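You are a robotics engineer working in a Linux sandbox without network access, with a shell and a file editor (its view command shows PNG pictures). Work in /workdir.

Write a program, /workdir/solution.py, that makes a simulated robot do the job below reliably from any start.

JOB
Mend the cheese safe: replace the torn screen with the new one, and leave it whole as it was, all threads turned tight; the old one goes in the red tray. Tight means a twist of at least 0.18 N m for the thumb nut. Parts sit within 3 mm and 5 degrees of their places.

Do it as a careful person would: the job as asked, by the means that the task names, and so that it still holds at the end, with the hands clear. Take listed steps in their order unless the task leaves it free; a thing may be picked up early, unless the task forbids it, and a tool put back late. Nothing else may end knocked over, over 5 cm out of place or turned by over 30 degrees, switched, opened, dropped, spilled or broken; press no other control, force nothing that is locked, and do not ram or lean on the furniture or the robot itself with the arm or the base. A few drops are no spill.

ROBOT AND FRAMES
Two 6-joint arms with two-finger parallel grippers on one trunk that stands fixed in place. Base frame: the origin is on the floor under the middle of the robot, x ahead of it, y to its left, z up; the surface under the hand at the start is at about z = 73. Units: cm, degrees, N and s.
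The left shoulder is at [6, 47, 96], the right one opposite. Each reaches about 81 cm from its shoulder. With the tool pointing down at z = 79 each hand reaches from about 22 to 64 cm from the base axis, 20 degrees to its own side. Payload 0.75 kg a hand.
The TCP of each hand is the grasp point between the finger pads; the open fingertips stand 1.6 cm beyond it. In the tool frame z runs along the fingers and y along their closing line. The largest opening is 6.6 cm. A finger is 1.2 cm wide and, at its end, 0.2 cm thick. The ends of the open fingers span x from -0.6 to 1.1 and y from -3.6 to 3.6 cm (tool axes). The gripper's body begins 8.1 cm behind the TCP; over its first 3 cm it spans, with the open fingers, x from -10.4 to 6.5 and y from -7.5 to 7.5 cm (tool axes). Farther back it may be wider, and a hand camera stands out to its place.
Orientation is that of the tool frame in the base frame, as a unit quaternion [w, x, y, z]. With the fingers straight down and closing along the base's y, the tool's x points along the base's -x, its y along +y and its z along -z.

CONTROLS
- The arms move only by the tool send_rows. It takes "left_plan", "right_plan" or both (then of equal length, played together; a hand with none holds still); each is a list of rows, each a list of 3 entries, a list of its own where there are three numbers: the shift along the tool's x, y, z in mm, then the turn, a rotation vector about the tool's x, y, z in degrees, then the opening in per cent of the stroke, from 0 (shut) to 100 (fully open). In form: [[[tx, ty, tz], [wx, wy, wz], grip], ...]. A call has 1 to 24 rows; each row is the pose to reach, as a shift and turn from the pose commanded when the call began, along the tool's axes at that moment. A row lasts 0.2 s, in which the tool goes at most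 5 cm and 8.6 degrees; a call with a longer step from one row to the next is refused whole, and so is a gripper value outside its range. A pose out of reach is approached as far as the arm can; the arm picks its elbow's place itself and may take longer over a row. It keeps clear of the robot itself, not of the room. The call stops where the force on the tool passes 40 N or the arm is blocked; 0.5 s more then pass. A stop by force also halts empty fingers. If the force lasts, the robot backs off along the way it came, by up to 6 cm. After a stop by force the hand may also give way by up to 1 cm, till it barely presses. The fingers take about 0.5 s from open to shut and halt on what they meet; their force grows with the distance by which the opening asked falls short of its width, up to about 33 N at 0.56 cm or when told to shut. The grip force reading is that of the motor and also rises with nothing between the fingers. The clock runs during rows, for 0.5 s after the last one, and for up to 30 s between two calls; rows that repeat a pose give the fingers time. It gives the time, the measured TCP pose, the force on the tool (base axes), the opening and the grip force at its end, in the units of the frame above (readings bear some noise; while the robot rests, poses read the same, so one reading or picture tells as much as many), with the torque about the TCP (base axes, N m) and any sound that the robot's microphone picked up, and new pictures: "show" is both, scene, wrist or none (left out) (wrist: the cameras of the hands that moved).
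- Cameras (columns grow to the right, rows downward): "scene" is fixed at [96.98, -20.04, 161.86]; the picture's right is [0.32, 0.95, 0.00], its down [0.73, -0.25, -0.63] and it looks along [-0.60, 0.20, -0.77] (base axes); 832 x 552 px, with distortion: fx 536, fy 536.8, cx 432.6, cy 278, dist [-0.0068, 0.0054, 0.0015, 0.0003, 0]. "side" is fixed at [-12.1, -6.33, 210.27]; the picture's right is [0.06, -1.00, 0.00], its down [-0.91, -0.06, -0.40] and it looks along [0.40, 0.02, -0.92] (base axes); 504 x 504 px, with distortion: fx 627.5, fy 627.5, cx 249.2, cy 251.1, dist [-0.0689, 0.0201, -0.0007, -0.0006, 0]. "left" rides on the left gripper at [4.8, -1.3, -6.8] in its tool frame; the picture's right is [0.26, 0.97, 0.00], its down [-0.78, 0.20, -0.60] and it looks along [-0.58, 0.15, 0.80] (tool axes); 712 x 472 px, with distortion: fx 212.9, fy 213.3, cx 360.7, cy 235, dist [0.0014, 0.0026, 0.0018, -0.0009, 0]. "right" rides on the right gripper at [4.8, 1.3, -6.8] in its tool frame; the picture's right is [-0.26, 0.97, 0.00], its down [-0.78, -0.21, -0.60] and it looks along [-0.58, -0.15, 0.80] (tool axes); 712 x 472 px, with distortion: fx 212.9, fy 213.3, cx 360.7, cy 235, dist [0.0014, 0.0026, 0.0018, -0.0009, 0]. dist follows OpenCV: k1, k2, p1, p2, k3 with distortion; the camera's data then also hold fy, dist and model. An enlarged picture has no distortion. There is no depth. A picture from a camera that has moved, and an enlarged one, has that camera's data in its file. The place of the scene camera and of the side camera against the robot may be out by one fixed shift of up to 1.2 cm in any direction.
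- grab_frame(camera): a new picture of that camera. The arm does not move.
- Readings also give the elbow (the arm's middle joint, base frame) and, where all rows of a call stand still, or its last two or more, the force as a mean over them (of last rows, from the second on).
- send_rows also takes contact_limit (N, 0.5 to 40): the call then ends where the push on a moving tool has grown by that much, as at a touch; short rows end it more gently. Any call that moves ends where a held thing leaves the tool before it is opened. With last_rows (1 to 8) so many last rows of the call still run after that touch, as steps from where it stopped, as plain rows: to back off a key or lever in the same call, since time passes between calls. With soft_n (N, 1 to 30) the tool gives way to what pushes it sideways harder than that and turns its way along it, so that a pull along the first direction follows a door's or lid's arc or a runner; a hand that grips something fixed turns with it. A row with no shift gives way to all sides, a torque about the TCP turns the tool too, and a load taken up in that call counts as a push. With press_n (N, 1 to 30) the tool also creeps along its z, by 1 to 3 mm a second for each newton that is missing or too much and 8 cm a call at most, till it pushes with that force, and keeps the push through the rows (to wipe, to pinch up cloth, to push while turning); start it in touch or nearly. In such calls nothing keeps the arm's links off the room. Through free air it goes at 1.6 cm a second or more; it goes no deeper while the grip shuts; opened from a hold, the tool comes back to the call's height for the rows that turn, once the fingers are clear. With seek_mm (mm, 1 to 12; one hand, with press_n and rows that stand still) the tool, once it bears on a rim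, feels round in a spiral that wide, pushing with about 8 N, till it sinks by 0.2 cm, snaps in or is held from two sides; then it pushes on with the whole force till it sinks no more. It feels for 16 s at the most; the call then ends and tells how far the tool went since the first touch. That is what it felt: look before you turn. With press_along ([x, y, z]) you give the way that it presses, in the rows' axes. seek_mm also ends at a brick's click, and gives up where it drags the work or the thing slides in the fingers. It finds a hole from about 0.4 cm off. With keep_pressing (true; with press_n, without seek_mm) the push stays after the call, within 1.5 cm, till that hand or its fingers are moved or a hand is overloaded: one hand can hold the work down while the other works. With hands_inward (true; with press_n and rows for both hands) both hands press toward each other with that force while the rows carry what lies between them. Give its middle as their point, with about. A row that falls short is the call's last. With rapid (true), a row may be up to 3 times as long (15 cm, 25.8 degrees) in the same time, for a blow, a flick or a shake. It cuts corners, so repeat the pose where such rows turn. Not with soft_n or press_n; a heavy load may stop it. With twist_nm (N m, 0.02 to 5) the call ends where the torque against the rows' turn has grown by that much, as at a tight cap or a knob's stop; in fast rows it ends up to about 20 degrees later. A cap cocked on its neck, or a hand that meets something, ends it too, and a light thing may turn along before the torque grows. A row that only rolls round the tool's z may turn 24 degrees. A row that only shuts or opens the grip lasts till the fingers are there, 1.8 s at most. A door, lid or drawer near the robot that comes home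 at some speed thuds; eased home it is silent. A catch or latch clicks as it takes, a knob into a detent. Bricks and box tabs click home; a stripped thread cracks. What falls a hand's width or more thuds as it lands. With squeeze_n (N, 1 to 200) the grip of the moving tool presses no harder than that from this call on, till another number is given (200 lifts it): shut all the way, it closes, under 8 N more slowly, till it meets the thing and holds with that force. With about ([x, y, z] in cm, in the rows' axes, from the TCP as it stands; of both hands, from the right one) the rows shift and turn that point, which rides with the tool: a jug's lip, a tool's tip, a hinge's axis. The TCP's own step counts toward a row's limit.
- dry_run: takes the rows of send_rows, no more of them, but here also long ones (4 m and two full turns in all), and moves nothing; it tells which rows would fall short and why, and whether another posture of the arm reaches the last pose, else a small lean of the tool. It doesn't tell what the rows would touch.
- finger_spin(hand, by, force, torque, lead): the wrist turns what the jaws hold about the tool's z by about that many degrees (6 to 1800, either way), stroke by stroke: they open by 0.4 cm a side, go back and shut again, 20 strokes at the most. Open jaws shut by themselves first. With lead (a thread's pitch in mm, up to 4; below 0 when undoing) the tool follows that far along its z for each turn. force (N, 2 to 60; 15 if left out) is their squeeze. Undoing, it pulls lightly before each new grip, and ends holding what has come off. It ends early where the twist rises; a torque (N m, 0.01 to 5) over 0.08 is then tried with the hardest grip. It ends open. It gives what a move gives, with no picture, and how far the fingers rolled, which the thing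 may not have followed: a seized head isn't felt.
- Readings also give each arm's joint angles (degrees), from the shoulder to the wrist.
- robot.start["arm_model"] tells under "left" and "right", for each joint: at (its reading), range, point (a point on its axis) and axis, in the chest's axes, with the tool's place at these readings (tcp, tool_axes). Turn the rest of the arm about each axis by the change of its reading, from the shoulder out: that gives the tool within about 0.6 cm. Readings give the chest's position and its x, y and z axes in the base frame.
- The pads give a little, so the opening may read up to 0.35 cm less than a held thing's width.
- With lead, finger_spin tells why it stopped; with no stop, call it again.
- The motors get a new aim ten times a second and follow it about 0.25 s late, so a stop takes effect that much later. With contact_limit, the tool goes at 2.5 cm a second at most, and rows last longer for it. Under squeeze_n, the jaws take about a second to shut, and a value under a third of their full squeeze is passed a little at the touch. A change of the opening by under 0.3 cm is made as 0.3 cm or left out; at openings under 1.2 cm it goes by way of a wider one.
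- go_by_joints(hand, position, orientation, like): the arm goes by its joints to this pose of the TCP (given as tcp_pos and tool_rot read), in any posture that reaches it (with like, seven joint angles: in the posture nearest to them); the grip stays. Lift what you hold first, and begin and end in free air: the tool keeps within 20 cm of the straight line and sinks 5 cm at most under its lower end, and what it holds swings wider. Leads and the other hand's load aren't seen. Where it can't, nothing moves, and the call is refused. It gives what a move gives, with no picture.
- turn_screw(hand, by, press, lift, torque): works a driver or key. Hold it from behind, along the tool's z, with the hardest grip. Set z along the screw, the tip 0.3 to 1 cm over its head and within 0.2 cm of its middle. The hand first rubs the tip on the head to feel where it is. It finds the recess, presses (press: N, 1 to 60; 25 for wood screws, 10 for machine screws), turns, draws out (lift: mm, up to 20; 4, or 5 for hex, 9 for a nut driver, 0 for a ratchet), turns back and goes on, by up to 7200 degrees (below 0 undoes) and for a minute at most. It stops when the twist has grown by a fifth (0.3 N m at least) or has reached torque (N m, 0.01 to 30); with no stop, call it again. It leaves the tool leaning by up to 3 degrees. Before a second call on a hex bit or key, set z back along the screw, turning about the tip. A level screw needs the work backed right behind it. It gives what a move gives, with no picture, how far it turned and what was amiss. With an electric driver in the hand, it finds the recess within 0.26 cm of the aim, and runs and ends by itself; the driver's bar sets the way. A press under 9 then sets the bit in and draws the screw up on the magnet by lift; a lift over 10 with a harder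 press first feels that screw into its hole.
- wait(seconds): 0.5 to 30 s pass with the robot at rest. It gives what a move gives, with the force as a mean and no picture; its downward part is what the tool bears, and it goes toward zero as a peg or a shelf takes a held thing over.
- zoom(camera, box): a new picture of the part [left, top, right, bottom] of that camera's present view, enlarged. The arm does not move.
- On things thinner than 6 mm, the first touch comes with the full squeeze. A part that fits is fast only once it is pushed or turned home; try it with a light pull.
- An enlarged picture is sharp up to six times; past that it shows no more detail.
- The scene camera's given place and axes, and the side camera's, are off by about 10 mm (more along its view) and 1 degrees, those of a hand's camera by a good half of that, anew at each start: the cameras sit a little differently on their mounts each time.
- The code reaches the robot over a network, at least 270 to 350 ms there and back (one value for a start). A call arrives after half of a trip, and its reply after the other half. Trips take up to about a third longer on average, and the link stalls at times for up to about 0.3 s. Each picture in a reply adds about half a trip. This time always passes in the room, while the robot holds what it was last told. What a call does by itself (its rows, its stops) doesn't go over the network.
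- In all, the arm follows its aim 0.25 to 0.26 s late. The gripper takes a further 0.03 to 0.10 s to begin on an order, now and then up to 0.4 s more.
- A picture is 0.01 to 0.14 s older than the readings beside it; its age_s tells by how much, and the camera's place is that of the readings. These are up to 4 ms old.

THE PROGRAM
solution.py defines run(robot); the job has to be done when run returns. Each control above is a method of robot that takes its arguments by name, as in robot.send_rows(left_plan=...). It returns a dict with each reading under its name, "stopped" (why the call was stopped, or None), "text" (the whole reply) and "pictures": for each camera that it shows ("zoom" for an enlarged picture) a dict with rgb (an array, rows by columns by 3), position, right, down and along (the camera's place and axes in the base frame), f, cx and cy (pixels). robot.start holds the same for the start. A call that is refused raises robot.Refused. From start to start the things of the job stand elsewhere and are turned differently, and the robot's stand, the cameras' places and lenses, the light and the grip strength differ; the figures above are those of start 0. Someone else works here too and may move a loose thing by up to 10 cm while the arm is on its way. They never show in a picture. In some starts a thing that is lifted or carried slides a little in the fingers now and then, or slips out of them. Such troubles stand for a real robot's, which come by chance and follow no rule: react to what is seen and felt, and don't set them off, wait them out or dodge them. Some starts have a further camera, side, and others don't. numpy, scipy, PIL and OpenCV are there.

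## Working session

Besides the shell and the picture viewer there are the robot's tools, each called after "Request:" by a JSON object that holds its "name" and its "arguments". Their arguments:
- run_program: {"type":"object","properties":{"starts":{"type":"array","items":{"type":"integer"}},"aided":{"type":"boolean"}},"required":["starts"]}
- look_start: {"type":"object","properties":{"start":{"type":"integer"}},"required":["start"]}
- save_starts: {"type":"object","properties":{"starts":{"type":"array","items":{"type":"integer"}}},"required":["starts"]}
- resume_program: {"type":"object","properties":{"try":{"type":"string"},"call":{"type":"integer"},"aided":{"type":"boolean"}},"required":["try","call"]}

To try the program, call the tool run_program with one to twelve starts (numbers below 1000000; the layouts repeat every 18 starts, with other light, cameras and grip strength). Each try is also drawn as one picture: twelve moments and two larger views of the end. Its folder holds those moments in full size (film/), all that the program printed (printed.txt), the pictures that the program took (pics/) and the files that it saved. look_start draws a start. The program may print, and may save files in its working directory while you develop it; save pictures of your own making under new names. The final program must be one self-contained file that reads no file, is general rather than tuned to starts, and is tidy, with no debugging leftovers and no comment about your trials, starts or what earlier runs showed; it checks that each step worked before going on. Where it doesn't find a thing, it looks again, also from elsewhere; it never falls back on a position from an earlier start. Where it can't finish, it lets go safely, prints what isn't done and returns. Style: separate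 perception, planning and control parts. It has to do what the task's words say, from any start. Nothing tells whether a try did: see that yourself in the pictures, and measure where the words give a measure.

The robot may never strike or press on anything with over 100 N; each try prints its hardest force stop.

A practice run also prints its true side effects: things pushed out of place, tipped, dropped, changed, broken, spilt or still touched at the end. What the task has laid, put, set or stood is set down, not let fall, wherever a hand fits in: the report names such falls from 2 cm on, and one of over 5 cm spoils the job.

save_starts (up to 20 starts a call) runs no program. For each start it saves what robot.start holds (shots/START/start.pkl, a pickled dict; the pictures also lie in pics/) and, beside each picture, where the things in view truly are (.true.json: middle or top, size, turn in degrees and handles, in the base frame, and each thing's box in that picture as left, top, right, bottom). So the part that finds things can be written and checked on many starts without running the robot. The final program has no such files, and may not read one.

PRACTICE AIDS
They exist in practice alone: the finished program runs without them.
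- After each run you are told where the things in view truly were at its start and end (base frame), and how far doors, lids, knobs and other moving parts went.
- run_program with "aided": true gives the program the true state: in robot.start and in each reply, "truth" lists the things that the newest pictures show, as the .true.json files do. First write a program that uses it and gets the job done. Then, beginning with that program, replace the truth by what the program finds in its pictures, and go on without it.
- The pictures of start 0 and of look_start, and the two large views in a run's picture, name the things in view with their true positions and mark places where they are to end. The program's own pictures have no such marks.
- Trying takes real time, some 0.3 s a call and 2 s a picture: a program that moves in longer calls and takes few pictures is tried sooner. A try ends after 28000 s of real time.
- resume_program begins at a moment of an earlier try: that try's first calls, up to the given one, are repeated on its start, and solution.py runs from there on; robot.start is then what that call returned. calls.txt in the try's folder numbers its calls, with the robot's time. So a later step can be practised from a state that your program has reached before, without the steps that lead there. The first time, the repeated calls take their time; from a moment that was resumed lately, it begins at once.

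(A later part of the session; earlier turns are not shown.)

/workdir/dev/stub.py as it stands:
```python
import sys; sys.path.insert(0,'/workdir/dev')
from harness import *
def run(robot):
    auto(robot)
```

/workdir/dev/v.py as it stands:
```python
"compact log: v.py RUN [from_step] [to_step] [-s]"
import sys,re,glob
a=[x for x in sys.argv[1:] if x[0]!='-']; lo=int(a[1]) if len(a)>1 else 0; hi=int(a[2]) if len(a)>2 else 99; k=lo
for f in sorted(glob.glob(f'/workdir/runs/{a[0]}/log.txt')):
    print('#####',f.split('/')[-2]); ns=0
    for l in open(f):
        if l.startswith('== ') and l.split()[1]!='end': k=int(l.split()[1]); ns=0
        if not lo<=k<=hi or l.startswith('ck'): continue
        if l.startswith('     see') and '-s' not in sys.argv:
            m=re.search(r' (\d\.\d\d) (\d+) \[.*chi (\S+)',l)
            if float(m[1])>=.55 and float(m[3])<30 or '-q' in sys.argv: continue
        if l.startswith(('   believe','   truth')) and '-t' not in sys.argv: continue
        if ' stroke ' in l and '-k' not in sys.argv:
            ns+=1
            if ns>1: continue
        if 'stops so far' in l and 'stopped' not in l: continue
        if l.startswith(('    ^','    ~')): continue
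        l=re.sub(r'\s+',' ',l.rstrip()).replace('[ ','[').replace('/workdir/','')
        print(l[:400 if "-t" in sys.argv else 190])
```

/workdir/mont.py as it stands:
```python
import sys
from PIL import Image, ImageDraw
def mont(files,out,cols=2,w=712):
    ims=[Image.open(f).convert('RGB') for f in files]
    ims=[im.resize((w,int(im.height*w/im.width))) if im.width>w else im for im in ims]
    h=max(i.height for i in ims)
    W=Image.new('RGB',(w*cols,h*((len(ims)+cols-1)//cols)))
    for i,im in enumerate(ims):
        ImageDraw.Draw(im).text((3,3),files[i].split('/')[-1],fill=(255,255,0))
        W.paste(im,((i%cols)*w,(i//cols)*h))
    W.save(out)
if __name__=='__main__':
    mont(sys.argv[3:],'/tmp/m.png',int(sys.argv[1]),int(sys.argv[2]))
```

View /workdir/runs/033_start104/film.png

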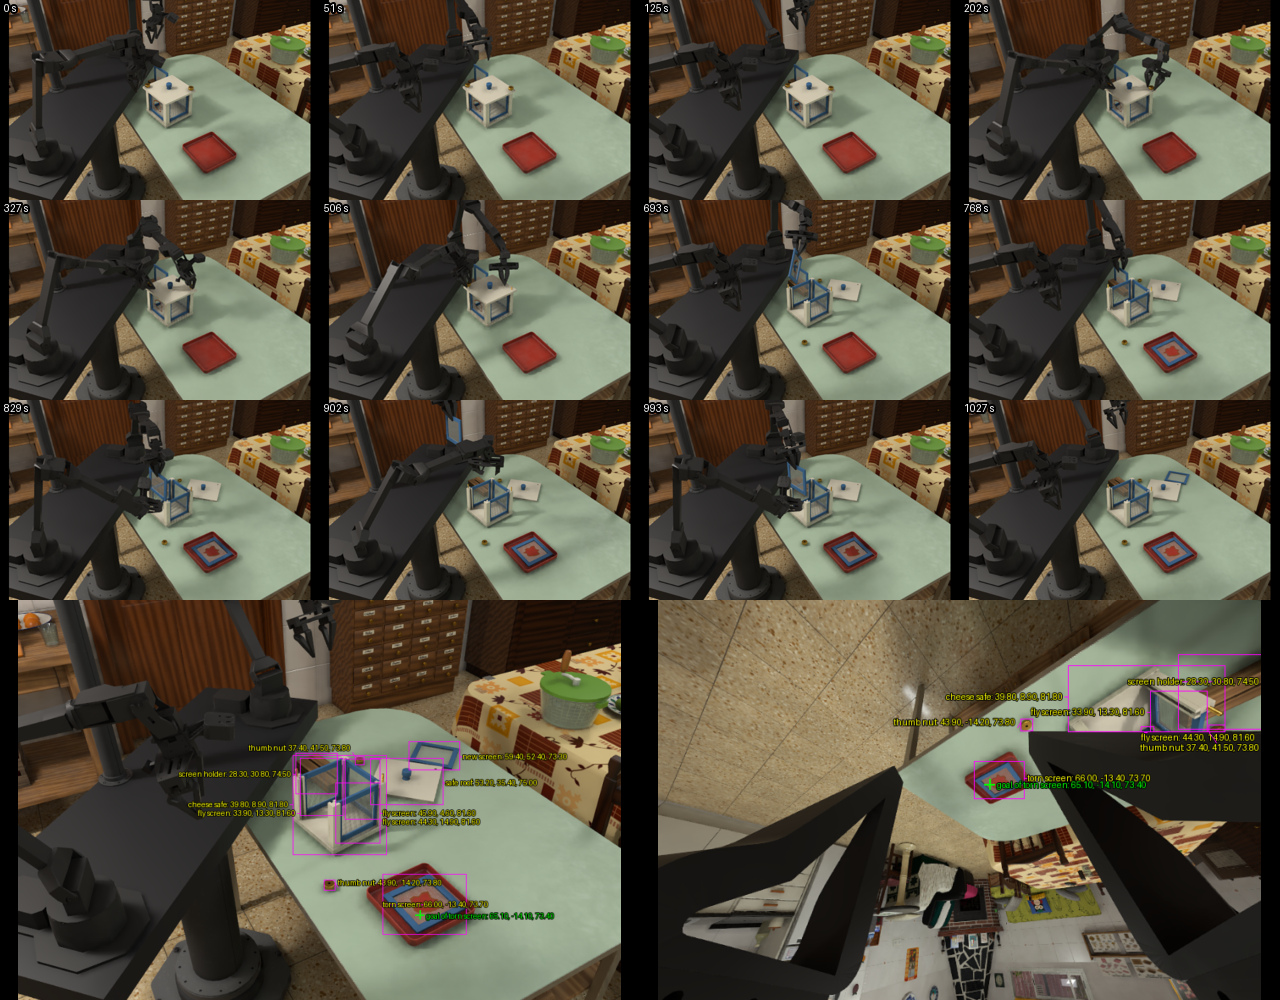

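```bash
cd /workdir/runs/033_start104/pics && python /workdir/mont.py 3 500 379_left.png 380_right.png 383_right.png 395_left.png 396_right.png 399_right.png 402_right.png 404_left.png 405_right.png; cd /workdir; sed -n '/^Fitting/,/^class Planner/p' src/f_plan.py | head -5; python dev/v.py 032_start24 7 7 -q | tail -22
```

```text
Fitting = namedtuple("Fitting", "ends across along inset rake slack")
NUT_FITTING = Fitting(np.array([(0, y, 0) for y in span(0.01)]), 0.27, 0.27, 0, 0, (0.45, 0.45))
ROOF_FITTING = Fitting(np.array([(*stud[:2, 3], 0) for stud in STUDS]), 0.28, 0.28, 0, 1.1, (0.7, 0.7))
SCREEN_FITTING = Fitting(np.array([(0, y, 0) for y in span(SCREEN_HALF)]), 0.35, 0, 0.22, 1.1, (0.33, 0.55))

n390 t845.3 found new screen table [70.1 44.53 73.1 -2.63 -85.55 -6.11] 85.54
n400 t859.7 grasp new screen left 0.0 25.5
n401 t861.0 SETBACK Moved('the new screen is not where it was')
Traceback (most recent call last):
 File "dev/harness.py", line 110, in play
 try: job.attempt(step,*args) if hasattr(job,'attempt') else step(*args)
 ~~~~~~~~~~~^^^^^^^^^^^^
 File "src/i_job.py", line 52, in attempt
 return step(*args)
 File "src/i_job.py", line 557, in put_in_screen
 side, end = self.ready(name, partial(self.plan.entry, self.slot), grips)
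 ~~~~~~~~~~^^^^^^^^^^^^^^^^^^^^^^^^^^^^^^^^^^^^^^^^^^^^^^^^^^
 File "src/i_job.py", line 510, in ready
 self.pick_up_flat(name)
 File "src/i_job.py", line 480, in pick_up_flat
 self.lift(side, name, lambda pose: shift(z=-0.2) @ pose @ grip, SCREEN_BAR)
 File "src/h_crew.py", line 164, in lift
 self.grasp(side, name, width)
 File "src/h_crew.py", line 153, in grasp
 raise Moved(name)
core.Moved: the new screen is not where it was
```

View /tmp/m.png

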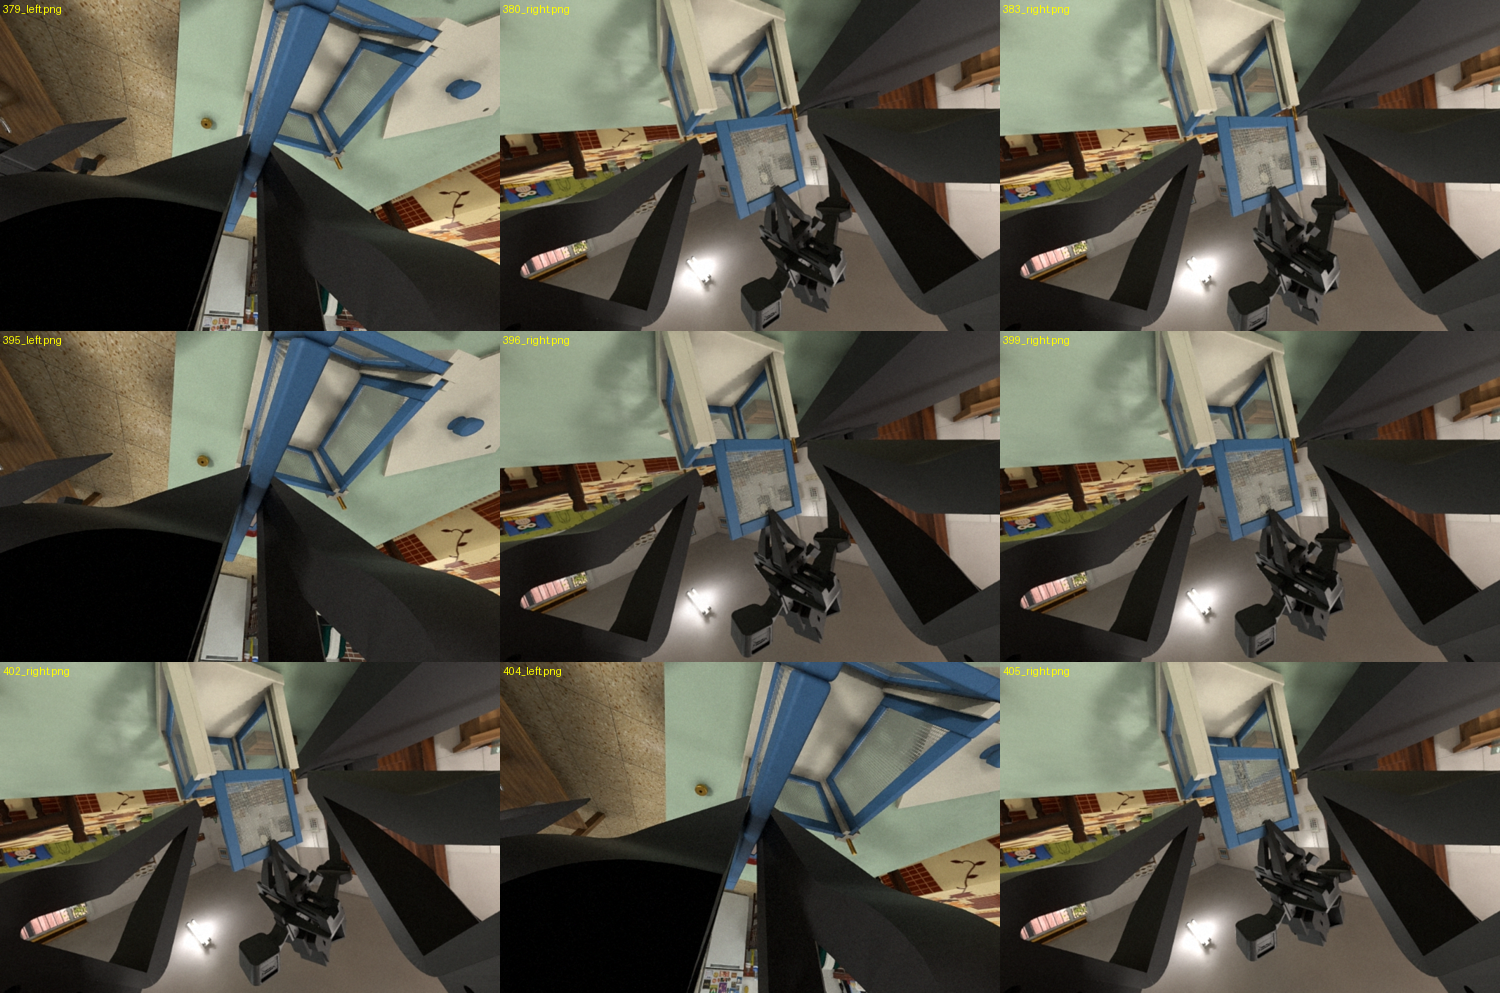

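```bash
cd /workdir && cat src/f_plan.py
```

```text
# ======================================================================== planning

class Bulk:
    """Placed solids, merged for quick distance tests."""

    def __init__(self, placed):
        pairs = [(pose, solid) for pose, solids in placed for solid in solids]
        self.points = np.vstack([apply(pose, solid.wire) for pose, solid in pairs]).astype(np.float32)
        most = max(len(solid.planes) for _, solid in pairs)
        self.planes = np.stack([np.resize(solid.planes, (most, 4)) @ inv(pose) for pose, solid in pairs], 1)

    def distance(self, pose, points):
        """A lower bound on the distance to points that are given in a frame at `pose`."""
        planes = (self.planes @ pose).astype(np.float32)
        return float((planes[..., :3] @ points.T + planes[..., 3:]).max(0).min())

    def gap(self, pose, other):
        """How far this bulk, put at `pose`, stays from another."""
        return min(other.distance(pose, self.points), self.distance(inv(pose), other.points))


def upright_grip(height, deep, yaw, lean):
    """A hand's pose on an upright part: the pads at `height`, the fingertips `deep` below that."""
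    aside, corner = abs(lean) / 140, 0.78 if lean > 0 else -0.23
    reach = (deep - (corner - aside) * np.sin(np.radians(lean))) / np.cos(np.radians(lean))
    return frame(pointing(yaw, lean), (0, 0, height)) @ shift(-aside, 0, reach - FINGER_END)


def nut_grip(yaw, lean, raised=0.0):
    return upright_grip(NUT_MIDDLE, 0.7 + np.clip(raised, 0, 0.3), yaw, lean)


def lying_nut_grip(nut, yaw, lean):
    """A hand's pose on a nut, however that lies."""
    return shift(*apply(nut, (0, 0, NUT_MIDDLE))) @ upright_grip(0, 0.6 if tilt(nut) < 135 else 0.35, yaw, lean)


def knob_grip(yaw, lean):
    return upright_grip(KNOB_MIDDLE, 1.1, yaw, lean)


def bar_grip(along, lean, roll):
    """A hand's pose on a screen's top bar."""
    return frame(pointing(90, lean) @ rot_z(roll), (0, along, SCREEN_TALL - 0.75)) @ shift(z=1.25 - FINGER_END)


def flat_grip(bar, yaw, lean):
    """A hand's pose across one of the four bars of a screen that lies on its back."""
    middle = (SCREEN_TALL / 2 if bar % 2 else SCREEN_HALF) - SCREEN_BAR / 2
    return inv(ON_ITS_BACK) @ frame(rot_z(90 * bar)) @ shift(y=middle) @ upright_grip(0.5, 0.3, yaw, lean)


def by_its_faces(grip):
    """Whether a grip on a screen pinches its thickness."""
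    return abs(grip[0, 1]) > 0.9


SIDE_GRIPS = [frame(rot([90 * way, 0, 0]), (0, 0, SCREEN_TALL / 2)) @ shift(z=SCREEN_HALF - SCREEN_TALL)
              @ bar_grip(0, 0, roll) for way in (-1, 1) for roll in (0, 180)]


# How a part is felt into place: the two ends that have to enter, how far they are swept across and along the line
# between them, how far the first is drawn in along that line, how much higher the second is held meanwhile, and how
# far off in x and y an end may seem that truly is in. A nut's two ends are as good as one.
Fitting = namedtuple("Fitting", "ends across along inset rake slack")
NUT_FITTING = Fitting(np.array([(0, y, 0) for y in span(0.01)]), 0.27, 0.27, 0, 0, (0.45, 0.45))
ROOF_FITTING = Fitting(np.array([(*stud[:2, 3], 0) for stud in STUDS]), 0.28, 0.28, 0, 1.1, (0.7, 0.7))
SCREEN_FITTING = Fitting(np.array([(0, y, 0) for y in span(SCREEN_HALF)]), 0.35, 0, 0.22, 1.1, (0.33, 0.55))


def with_ends(fitting, offsets):
    """The pose that shifts a part's two ends by the given offsets."""
    half = fitting.ends[0]
    return frame(rot(np.degrees(np.cross(half, offsets[0] - offsets[1])) / (2 * half @ half)), np.mean(offsets, 0))


def sweep(fitting, lead, entered, height, count):
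    """Row by row, the offsets of a part's ends while the leading end, or after it the other, is swept at a height.

    The sweeps begin at another side each time, and grow wider when many have been needed.
    """
    along = fitting.ends[lead] / norm(fitting.ends[lead])
    across, rows = np.cross(along, UP), np.minimum(np.arange(1, 23), 20)[:, None]
    swell = np.minimum(1, 1.2 * np.sin(rows * np.pi / 20))
    x, y = np.clip(count / 12 + 0.6, 1, 1.6) * swell * [wave(0.8 * rows + 2.1 * count) for wave in (np.sin, np.cos)]
    if entered:
        both = (0.6 * fitting.along * y + 0.8 * fitting.inset * np.minimum(1, 2 * swell)) * along
        ends = [both - 0.6 * UP, both + 1.15 * fitting.across * x * across + height * UP]
    else:
        both = fitting.across * x * across + (fitting.along * y - fitting.inset) * along + height * UP
        ends = [both, both + fitting.rake * UP]
    return np.roll(np.stack(ends, 1), lead, 1)


def raised(pose, *heights):
    return [shift(z=height) @ pose for height in heights]


def longest_run(flags):
    """The slice of the longest run of true values."""
    edges = np.flatnonzero(np.diff(np.r_[0, flags, 0].astype(int))).reshape(-1, 2)
    return slice(*max(edges, key=np.ptp, default=(0, 0)))


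Strokes = namedtuple("Strokes", "side lean yaws helper")
# Where a screen stands: the poses that it may have, its lift, what is around it, and the reach that is to be spared.
Stand = namedtuple("Stand", "poses lift around spare")


class Planner:
    """Chooses grips, places and routes that the arms can reach without meeting anything."""
    REACH, LIFT = 59.3, 3.6

    def __init__(self, world):
        self.world = world
        self.bare, self.setbacks = None, 0

    def bearing(self, side, point):
        return heading(point - self.world.arms[side].shoulder)

    def by_distance(self, point):
        """The arms, the nearer one first."""
        return sorted(self.world.arms, key=lambda side: norm(point - self.world.arms[side].shoulder))

    def posture(self, side, pose, spare=0.0):
        """The joint angles for a pose, or None where the arm cannot take it well, with some reach to spare."""
        arm = self.world.arms[side]
        if not 22 < arm.stretch(pose) < self.REACH - spare:
            return None
        joints = arm.posture(pose)
        within = (joints > arm.limits[:, 0] + 8) & (joints < arm.limits[:, 1] - 8)
        return joints if within.all() and joints[4] > 18 and abs(joints[3]) < 100 else None

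    def reaches(self, side, poses, spare=0.0):
        """Whether an arm can go through the poses without turning its wrist round."""
        postures = []
        for pose in poses:
            postures.append(self.posture(side, pose, spare))
            if postures[-1] is None or abs(postures[-1] - postures[0]).max() > 120:
                return False
        return True

    def body(self, side):
        """A hand with what it holds, in its tool frame."""
        world = self.world
        return Bulk([(world.within(side, name), world.shape(name).bulk) for name in [side, *world.held(side)]])

    def room(self, side, without=()):
        """All that a hand must keep clear of."""
        world = self.world
        names = {*world.things, *world.arms} - {side, *world.held(side), *without}
        return Bulk([(np.eye(4), [ROBOT_BEAM])] + [(world.pose(name), world.shape(name).bulk) for name in names])

    def fits(self, side, poses, body, room, margin):
        return self.reaches(side, poses) and all(body.gap(pose, room) > margin for pose in poses)

    # -------------------------------------------------------------------- routes and views

    def overhead(self, side, pose, height):
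        """A pose raised to some height, and drawn in towards the shoulder as far as that takes."""
        inward = rot_z(self.bearing(side, pose[:3, 3])) @ (-1, 0, 0)
        pose = shift(z=max(height - pose[2, 3], 0)) @ pose
        for _ in range(20):
            if self.world.arms[side].stretch(pose) < self.REACH - 0.5:
                break
            pose = shift(*inward) @ pose
        return pose

    def swung(self, side, pose, spare, most):
        """A pose, swung about the pads' closing line as far as it takes to bring it within reach."""
        poses = (pose @ PADS @ frame(rot([0, way * angle, 0])) @ inv(PADS) for angle in range(most) for way in (-1, 1))
        return next((each for each in poses if self.world.arms[side].stretch(each) < self.REACH - spare), pose)

    def joint_path(self, side, stops):
        arm = self.world.arms[side]
        path = []
        for a, b in zip(stops, stops[1:]):
            first, last = arm.inverse(a), arm.inverse(b)
            count = int(max(abs(last - first).max() / 6, norm(b[:3, 3] - a[:3, 3]) / 3)) + 1
            path += [arm.forward(joints) for joints in np.linspace(first, last, count + 1)[1:]]
        return path

    def route(self, side, target, margin=3.0):
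        """Poses from where a hand is to `target`: directly if that is clear, else by a detour, or None."""
        start, body, room = self.world.pose(side), self.body(side), self.room(side)
        arm, ends = self.world.arms[side], [(pose[:3, 3], body.gap(pose, room)) for pose in (start, target)]

        def shortfall(pose):
            wanted = min(margin, *(gap - 0.2 + 0.15 * norm(pose[:3, 3] - point) for point, gap in ends))
            return (wanted - body.gap(pose, room)) / max(wanted, 0.3)

        out, back = (self.overhead(side, pose @ shift(z=-9), 0) for pose in (start, target))
        detours = [[], [back], [out], [out, back]]
        for height in (97, 102, 107, 112, 117):
            up, over = self.overhead(side, start, height), self.overhead(side, target, height)
            detours += [[up], [over], [up, over]]
        detours += [[first, self.rest(side), last] for first, last in product((out, up), (back, over))]
        tried = []
        for detour in detours:
            if not all(arm.manages(stop, arm.posture(stop) - (0, 0, 0, 0, 4, 0)) for stop in detour):
                continue
            path = self.joint_path(side, [start, *detour, target])
            tried.append((max(map(shortfall, path)), path))
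            if tried[-1][0] <= 0:
                break
        worst, path = min(tried, key=lambda entry: entry[0])
        return path if worst < 0.55 else None

    def way_out(self, side):
        """The nearest pose above a hand that is well clear of everything."""
        pose, body, room = self.world.pose(side), self.body(side), self.room(side)
        ways = [self.overhead(side, self.swung(side, way, 0.5, 25), 0) for way in raised(pose, *range(0, 17, 2))]
        return next((way for way in ways if body.gap(way, room) > 2), ways[2])

    def rest(self, side, swing=0):
        """A pose out of the other arm's way, from which the hand's camera overlooks the table."""
        shoulder = self.world.arms[side].shoulder
        way = (swing - 25) * np.sign(shoulder[1])
        return frame(pointing(way, 15), shoulder + rot_z(way) @ (24, 0, 14))

    def view(self, side, target, distance, bearings=None, leans=range(10, 61, 5), rolls=(0,)):
        """The route to the first clear pose that points the hand at `target`, or None."""
        body, room = self.body(side), self.room(side)
        for bearing, lean, roll in product(bearings or [self.bearing(side, target)], leans, rolls):
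            pose = frame(pointing(bearing, lean) @ rot_z(roll), target) @ shift(z=-distance)
            path = self.fits(side, [pose], body, room, 2.5) and self.route(side, pose)
            if path:
                return path
        return None

    # -------------------------------------------------------------------- nuts and roof

    def strokes(self, nut):
        """Which hand turns a nut, how it leans, through which headings, and where the other holds the roof."""
        best = max((self.strokes_by(side, nut) for side in OTHER), key=lambda plan: len(plan.yaws) - plan.lean / 8)
        if len(best.yaws) < 6:
            raise Trouble(f"neither hand has room to turn {nut}")
        return best

    def strokes_by(self, side, nut):
        place, body = shift(*self.world.pose(nut)[:3, 3]), Bulk([(np.eye(4), hand(4.0).bulk)])
        safe, room = Bulk([(self.world.pose("safe"), ROOFED_SAFE.bulk)]), self.room(side, (nut, "safe", *OTHER))

        def clear(pose):
            return self.reaches(side, raised(pose, 0, 1)) and body.gap(pose, safe) > 0.3 and body.gap(pose, room) > 1.5

        yaws = self.bearing(side, place[:3, 3]) + np.arange(-150, 151, 4)
        sweeps = {lean: yaws[longest_run([clear(place @ nut_grip(yaw, lean)) for yaw in yaws])]
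                  for lean in range(0, 43, 6)}
        lean = max(sweeps, key=lambda lean: len(sweeps[lean]) - lean / 6)
        yaws, best = sweeps[lean], Strokes(side, lean, [], None)
        for helper in self.steadying(OTHER[side], place[:3, 3]):
            other = Bulk([(helper, hand(0.0).bulk)])
            free = yaws[longest_run([body.gap(place @ nut_grip(yaw, lean), other) > 2.2 for yaw in yaws])]
            if len(free) > 1.1 * len(best.yaws):
                best = Strokes(side, lean, free, inv(self.world.pose("safe")) @ helper)
            if len(best.yaws) >= 0.9 * len(yaws):
                break
        return best

    def steadying(self, side, away_from):
        """Poses in which shut fingers touch the roof, those far from a point first."""
        body, room = Bulk([(np.eye(4), hand(0.0).bulk)]), self.room(side, OTHER)
        points = sorted(apply(self.world.pose("safe"), ring(6.8, ROOF_TOP)), key=lambda point: -norm(point - away_from))
        for point, lean, swing in product(points[:11], (45, 58, 30), (0, -30, 30)):
            pose = frame(pointing(self.bearing(side, point) + swing, lean), point) @ shift(-0.78, 0, -FINGER_END)
            if self.reaches(side, raised(pose, -1, 4)) and body.gap(shift(z=0.8) @ pose, room) > 0.7:
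                yield pose

    def upright_hold(self, grip, name, goal, without=()):
        """An arm, its grip's yaw and lean for lifting a round part, and the place that `goal` finds for that grip.

        Returns None if there is no such grip.
        """
        place, body = self.world.pose(name), Bulk([(np.eye(4), hand(4.5).bulk)])
        rooms = {side: self.room(side, (name, self.world.root(name), "table", *OTHER, *without)) for side in OTHER}
        swings = [*np.roll((0, -25, 25), self.setbacks), -50, 50, -75, 75]
        for spare, lean, side, swing in product((3, 1.5, 0), range(0, 43, 6), self.by_distance(place[:3, 3]), swings):
            yaw = self.bearing(side, place[:3, 3]) + swing
            poses = raised(unturned(place) @ grip(yaw, lean), 0, self.LIFT)
            if self.reaches(side, poses, spare) and self.fits(side, poses, body, rooms[side], 1.5):
                found = goal(side, inv(place) @ poses[0], spare)
                if found is not None:
                    return side, yaw, lean, found
        return None

    def righting(self, nut):
        """How to take up a nut that lies awkwardly and leave it handy, as near upright as one turn of the hand can.

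        Returns an arm, its grip's yaw and lean, and the place.
        """
        pose, body, options = self.world.pose(nut), Bulk([(np.eye(4), hand(3.8).bulk)]), []
        if 20 < tilt(pose) < 160:
            ways = [(heading(pose[:3, 2]), tilt(pose)), (heading(pose[:3, 2]) + 180, -tilt(pose))]
        else:
            ways = list(product(range(0, 360, 20), (180, -180) if tilt(pose) > 90 else (0,)))
        for side in OTHER:
            room = self.room(side, (nut, *OTHER))
            for (yaw, slant), lean in product(ways, range(-30, 49, 6)):
                taking, last = lying_nut_grip(pose, yaw, lean), np.clip(lean + slant, -30, 48)
                if self.fits(side, raised(taking, 0, self.LIFT), body, room, 0):
                    cost = max(abs(slant + lean - last), 10) + (abs(lean) + abs(last)) / 30
                    options.append((cost - 3 * min(body.gap(shift(z=1) @ taking, room), 1), side, yaw, lean, last))
        for _, side, yaw, lean, last in sorted(options)[:30]:
            rest = resting(NUT.solids, rot([0, lean - last, 0]) @ rot_z(-yaw) @ pose[:3, :3])
            place = self.parking(side, nut, inv(pose) @ lying_nut_grip(pose, yaw, lean), rest)
            if place is not None:
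                return side, yaw, lean, place
        raise Trouble(f"neither hand can take the {nut}")

    def setting(self, side, grip, places, lift, without, spare):
        """The first of some places at which a hand can put down what it holds by `grip`."""
        body, room = Bulk([(np.eye(4), hand(4.5).bulk)]), self.room(side, (*without, OTHER[side]))
        return next((place for place in places if self.reaches(side, raised(place @ grip, lift), spare)
                     and self.fits(side, raised(place @ grip, 0, lift), body, room, 0.25)), None)

    def spots(self, side, facing, half):
        """Places on the bare table for a square of some half width: first those handy, inland and near the safe."""
        offsets = GRID - self.world.arms[side].shoulder[:2]
        bearings, reach = np.degrees(np.arctan2(offsets[..., 1], offsets[..., 0])), norm(offsets, axis=-1)
        merit = np.minimum(inland(self.bare), 14) / 4 - norm(GRID - self.world.pose("safe")[:2, 3], axis=-1) / 10
        merit -= abs(reach - 44) / 12 + np.maximum(reach - 55, 0) / 2
        bare, spots = np.pad(self.bare, 20), []
        for yaw in range(0, 360, 15):
            cells = np.round(apply(frame(rot_z(yaw)), ring(half, 0, 6) + ring(half / 2, 0))[:, :2] + 20).astype(int)
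            free = np.min([bare[x:x + len(GRID), y:y + GRID.shape[1]] for x, y in cells], 0)
            swing = wrap(yaw + facing - bearings)
            score = merit + np.minimum(free, 5) - abs(swing) / 50
            usable = (free > 1.9) & (abs(swing) < 80) & (reach < 75)
            spots += [(score[x, y], *GRID[x, y], yaw) for x, y in np.argwhere(usable) if x % 2 == y % 2 == 0]
        return [frame(rot_z(yaw), (x, y, 0)) for _, x, y, yaw in sorted(spots, reverse=True)]

    def parking(self, side, name, grip, rest=np.eye(4)):
        """A place on the bare table for a thing that is held by `grip`, or None. A wide thing may overhang a little."""
        half = extent(self.world.shape(name))[0]
        body = Bulk([(rest, self.world.shape(name).bulk), (rest @ grip, hand(4.5).bulk)])
        room = self.room(side, (name, "table", OTHER[side]))
        if body.points[:, 2].min() < -0.3:
            return None
        for share, margin in ((1, 3), (0.8, 2.5), (0.65, 1.8)):
            for spot in self.spots(side, heading((rest @ grip)[:3, 1]) - 90, share * half):
                place = self.world.pose("table") @ spot
                if self.reaches(side, raised(place @ rest @ grip, 0, 8)) and body.gap(place, room) > margin:
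                    return place @ rest
        return None

    # -------------------------------------------------------------------- screens

    def screen_hold(self, side, stands):
        """The plainest grip on a screen's top bar with which an arm can lift it out of each of some stands, or None."""
        body, found = Bulk([(np.eye(4), hand(2.5).bulk)]), []
        grips = product(np.arange(-4, 4.1, 1), range(-60, 61, 5), (0, 180))
        for cost, *way in sorted((4 * abs(along) + abs(lean), along, lean, roll) for along, lean, roll in grips):
            if found and cost > found[0][0]:
                break
            grip = bar_grip(*way)
            poses = [self.pose_in(side, stand, grip, body) for stand in stands]
            if all(pose is not None for pose in poses):
                twist = max(abs(self.posture(side, pose @ grip)[5]) for pose in poses)
                found = sorted(found + [(cost + twist / 12, grip)], key=lambda entry: entry[0])
        return found[0][1] if found else None

    def pose_in(self, side, stand, grip, body):
        """The first of a stand's poses that an arm manages with a screen in some grip."""
        return next((pose for pose in stand.poses if self.reaches(side, raised(pose @ grip, stand.lift, 0), stand.spare)
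                     and body.gap(pose @ grip, stand.around) > 0.5), None)

    def slot_stand(self, slot, turns=(0,), short=0.0, spare=0.0):
        """One of the safe's slots as a stand, in which the screen is held `short` of its seat."""
        safe, others = self.world.pose("safe"), ("safe", "torn screen", "new screen", *OTHER)
        screens = [part for other in range(4) if other != slot for part in moved(SCREEN.bulk, SLOTS[other])]
        around = Bulk([(safe, SAFE_FRAME + screens)] + [(self.world.pose(name), self.world.shape(name).bulk)
                                                        for name in self.world.things if name not in others])
        poses = [safe @ SLOTS[slot] @ frame(rot_z(turn), (0, 0, short)) for turn in turns]
        return Stand(poses, SCREEN_LIFT - short, around, spare)

    def entry_stands(self, slot):
        """Ways of putting a screen into a slot, the easiest first."""
        for short, spare in ((0, 2.7), (0, 1.5), (0.7, 2.7), (0, 0.5), (0.7, 0.5), (1.4, 1.5), (1.4, 0), (2.5, 0)):
            yield self.slot_stand(slot, (0, 180), short, spare)

    def entry_hold(self, slot, name, sides):
        """An arm and a grip that can put a screen into a slot, and take it from the holder if it stands there."""
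        pose = self.world.pose(name)
        for stand, side in product(self.entry_stands(slot), sides):
            holder = [Stand([pose], 3, self.room(side, (name, OTHER[side])), 0)] * (self.world.root(name) == "holder")
            grip = self.screen_hold(side, holder + [stand])
            if grip is not None:
                return side, grip
        raise Trouble("neither hand can bring the new screen to the safe")

    def entry(self, slot, side, grip):
        """The pose on the safe down to which an arm can slide a screen that it holds by `grip`, or None."""
        body = Bulk([(np.eye(4), hand(2.5).bulk)])
        if by_its_faces(grip) and grip[2, 3] > SCREEN_TALL - 2:
            for stand in self.entry_stands(slot):
                pose = self.pose_in(side, stand._replace(spare=stand.spare - 0.4), grip, body)
                if pose is not None:
                    return inv(self.world.pose("safe")) @ pose
        return None

    def flat_hold(self, name):
        """An arm and a grip for lifting a screen that lies on its back."""
        pose, body = self.world.pose(name), Bulk([(np.eye(4), hand(3.0).bulk)])
        rooms = {side: self.room(side, (name, "table", *OTHER)) for side in OTHER}
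        for margin, lean, side, bar, yaw in product((2, 0.1), range(0, 37, 6), self.by_distance(pose[:3, 3]),
                                                    np.roll(range(4), self.setbacks), (0, 180)):
            poses = raised(pose @ flat_grip(bar, yaw, lean), 0.3, self.LIFT, 7)
            if self.fits(side, poses, body, rooms[side], margin):
                return side, flat_grip(bar, yaw, lean)
        raise Trouble(f"neither hand can take the {name}")

    def handover(self, giver, grip, grips):
        """A screen's pose between the hands, and the one of some grips in which the other hand takes it there."""
        taker, body = OTHER[giver], Bulk([(np.eye(4), hand(4.0).bulk)])
        loaded, room = self.body(giver), self.room(giver, OTHER)
        grips = [each for each in grips if body.gap(each, Bulk([(grip, hand(4.0).bulk)])) > 2]
        turns = [way * turn for turn in (45, 30, 60, 90, 135, 120, 150, 0, 180) for way in (1, -1)]
        for pitch, x, y, z, turn, yaw in product((0, 40, -40, 90, -90), (36, 42, 30), (0, -6, 6), (105, 109), turns,
                                                 (0, 180)):
            screen = frame(rot([0, pitch, 0]) @ rot_z(yaw) @ rot([turn, 0, 0]), (x, y, z)) @ shift(z=-SCREEN_TALL / 2)
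            if self.fits(giver, [screen @ grip, screen @ grip @ shift(z=-5)], loaded, room, 3):
                for each in grips:
                    taking = screen @ each
                    if (self.fits(taker, [taking, taking @ shift(z=-7)], body, room, 3)
                            and abs(self.posture(taker, taking)[5]) < 100):
                        return screen, each
        raise Trouble("the hands cannot pass the screen to each other")

    def laying(self, side, grip):
        """How a hand that holds a screen by its side lays it in the tray, or None if it cannot.

        Returns the poses that bring the screen's far edge in and stand it on the tray's floor, and those in which
        the open hand lets the near edge down on its lower finger and draws that finger out.
        """
        tray, body = self.world.pose("tray"), Bulk([(np.eye(4), hand(4.0).bulk)])
        room, length = self.room(side, ("tray", "table", OTHER[side])), 2 * SCREEN_HALF
        askew = min((inv(plain) @ grip for plain in SIDE_GRIPS), key=lambda pose: norm(turn_of(pose)))
        if norm(askew[:3, 3]) > 3 or not by_its_faces(grip):
            return None
        facing = self.bearing(side, tray[:3, 3]) - heading(tray[:3, 0])
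        ways = sorted(range(0, 360, 90), key=lambda way: abs(wrap(way - facing)))
        far = (0, 0, length - 2 + FINGER_END)
        for share, way, slope, roll in product((1, 0.6, 0.2), ways, (55, 50, 60, 45, 65), (90, -90)):
            hinge = tray @ frame(rot_z(way)) @ shift(TRAY_INSIDE - 0.6, 0, TRAY_FLOOR)

            def leaning(angle, gap):
                edge = hinge @ frame(rot([0, angle, 0])) @ shift(-length) @ frame(rot([0, -angle, 0]))
                return edge @ frame(pointing(0, 90 - slope)) @ shift(-gap / 2, 0, 2 - FINGER_END) @ frame(rot_z(roll))

            def backed(pose, back, up):
                return shift(*hinge[:3, :3] @ (-back, 0, up)) @ pose

            standing = leaning(slope, SCREEN_THICK) @ frame(rot(share * turn_of(askew)), far)
            standing = standing @ shift(*-apply(inv(askew), far))
            entry = [backed(standing, *step) for step in ((1.5, 5), (1.5, 0.8), (0, 0.6), (0, -0.1))]
            lowest = np.degrees(np.arcsin((0.4 + 2 * np.sin(np.radians(slope))) / length))
            path = [leaning(angle, 4.0) for angle in np.linspace(slope - 7, lowest, 14)]
            path += [backed(path[-1], 0.25 * step, 0.04 * step) for step in range(1, 7)]
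            path += [path[-1] @ shift(z=-depth) for depth in (0.5, 1.5, 3, 5, 7)]
            if self.fits(side, entry + path[::4], body, room, 2):
                return entry, path
        return None
```

```bash
cd /workdir && cp solution.py bak/solution_033.py && cp dev/stub.py solution.py && cat dev/core.py
```

```text
import glob,pickle,json,sys,os
TRACE=lambda *a:None
SEEN=lambda *a:None
NOTE=lambda *a:None
for _f in sorted(glob.glob('/workdir/src/[a-z]_*.py')): exec(compile(open(_f).read(),_f,'exec'),globals())
np.set_printoptions(precision=2,suppress=True,linewidth=200)
def get(th,n): return [t for t in th if t['name']==n]
def truth(s):
    th={}
    for f in glob.glob(f'/workdir/shots/{s}/pics/*.true.json'):
        for t in json.load(open(f))['things']:
            th[(t['name'],tuple(t.get('centre',t.get('top'))))]=t
    return list(th.values())
def safe_frame(t): return frame(rot_z(t['yaw']+90),[t['centre'][0],t['centre'][1],73])
def rpose(r,h):
    q=r[h+'_tool_rot']; return frame(Rotation.from_quat([q[1],q[2],q[3],q[0]]).as_matrix(),r[h+'_tcp_pos'])
def draw(pic,pts,good=None,k=1,im=None):
    if im is None: im=cv2.resize(pic.rgb,None,fx=k,fy=k,interpolation=cv2.INTER_CUBIC)
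    for j,p in enumerate(pic.project(pts)):
        if abs(p).max()<5000: cv2.circle(im,tuple(int(round(v*16)) for v in (p+.5)*k-.5),13,(0,255,0) if good is None or good[j] else (255,0,255),-1,cv2.LINE_AA,4)
    return im
def sheet(ims,cols,out='/tmp/m.png'):
    h=max(i.shape[0] for i in ims); w=max(i.shape[1] for i in ims); W=np.zeros((h*((len(ims)+cols-1)//cols),w*cols,3),np.uint8)
    for i,im in enumerate(ims): W[(i//cols)*h:(i//cols)*h+im.shape[0],(i%cols)*w:(i%cols)*w+im.shape[1]]=im
    cv2.imwrite(out,W[...,::-1])

def loadpic(run,n,cam):
    d=json.load(open(f'/workdir/runs/{run}/pics/{n:03d}_{cam}.json')); d['rgb']=cv2.imread(f'/workdir/runs/{run}/pics/{n:03d}_{cam}.png')[...,::-1].copy(); return d
```

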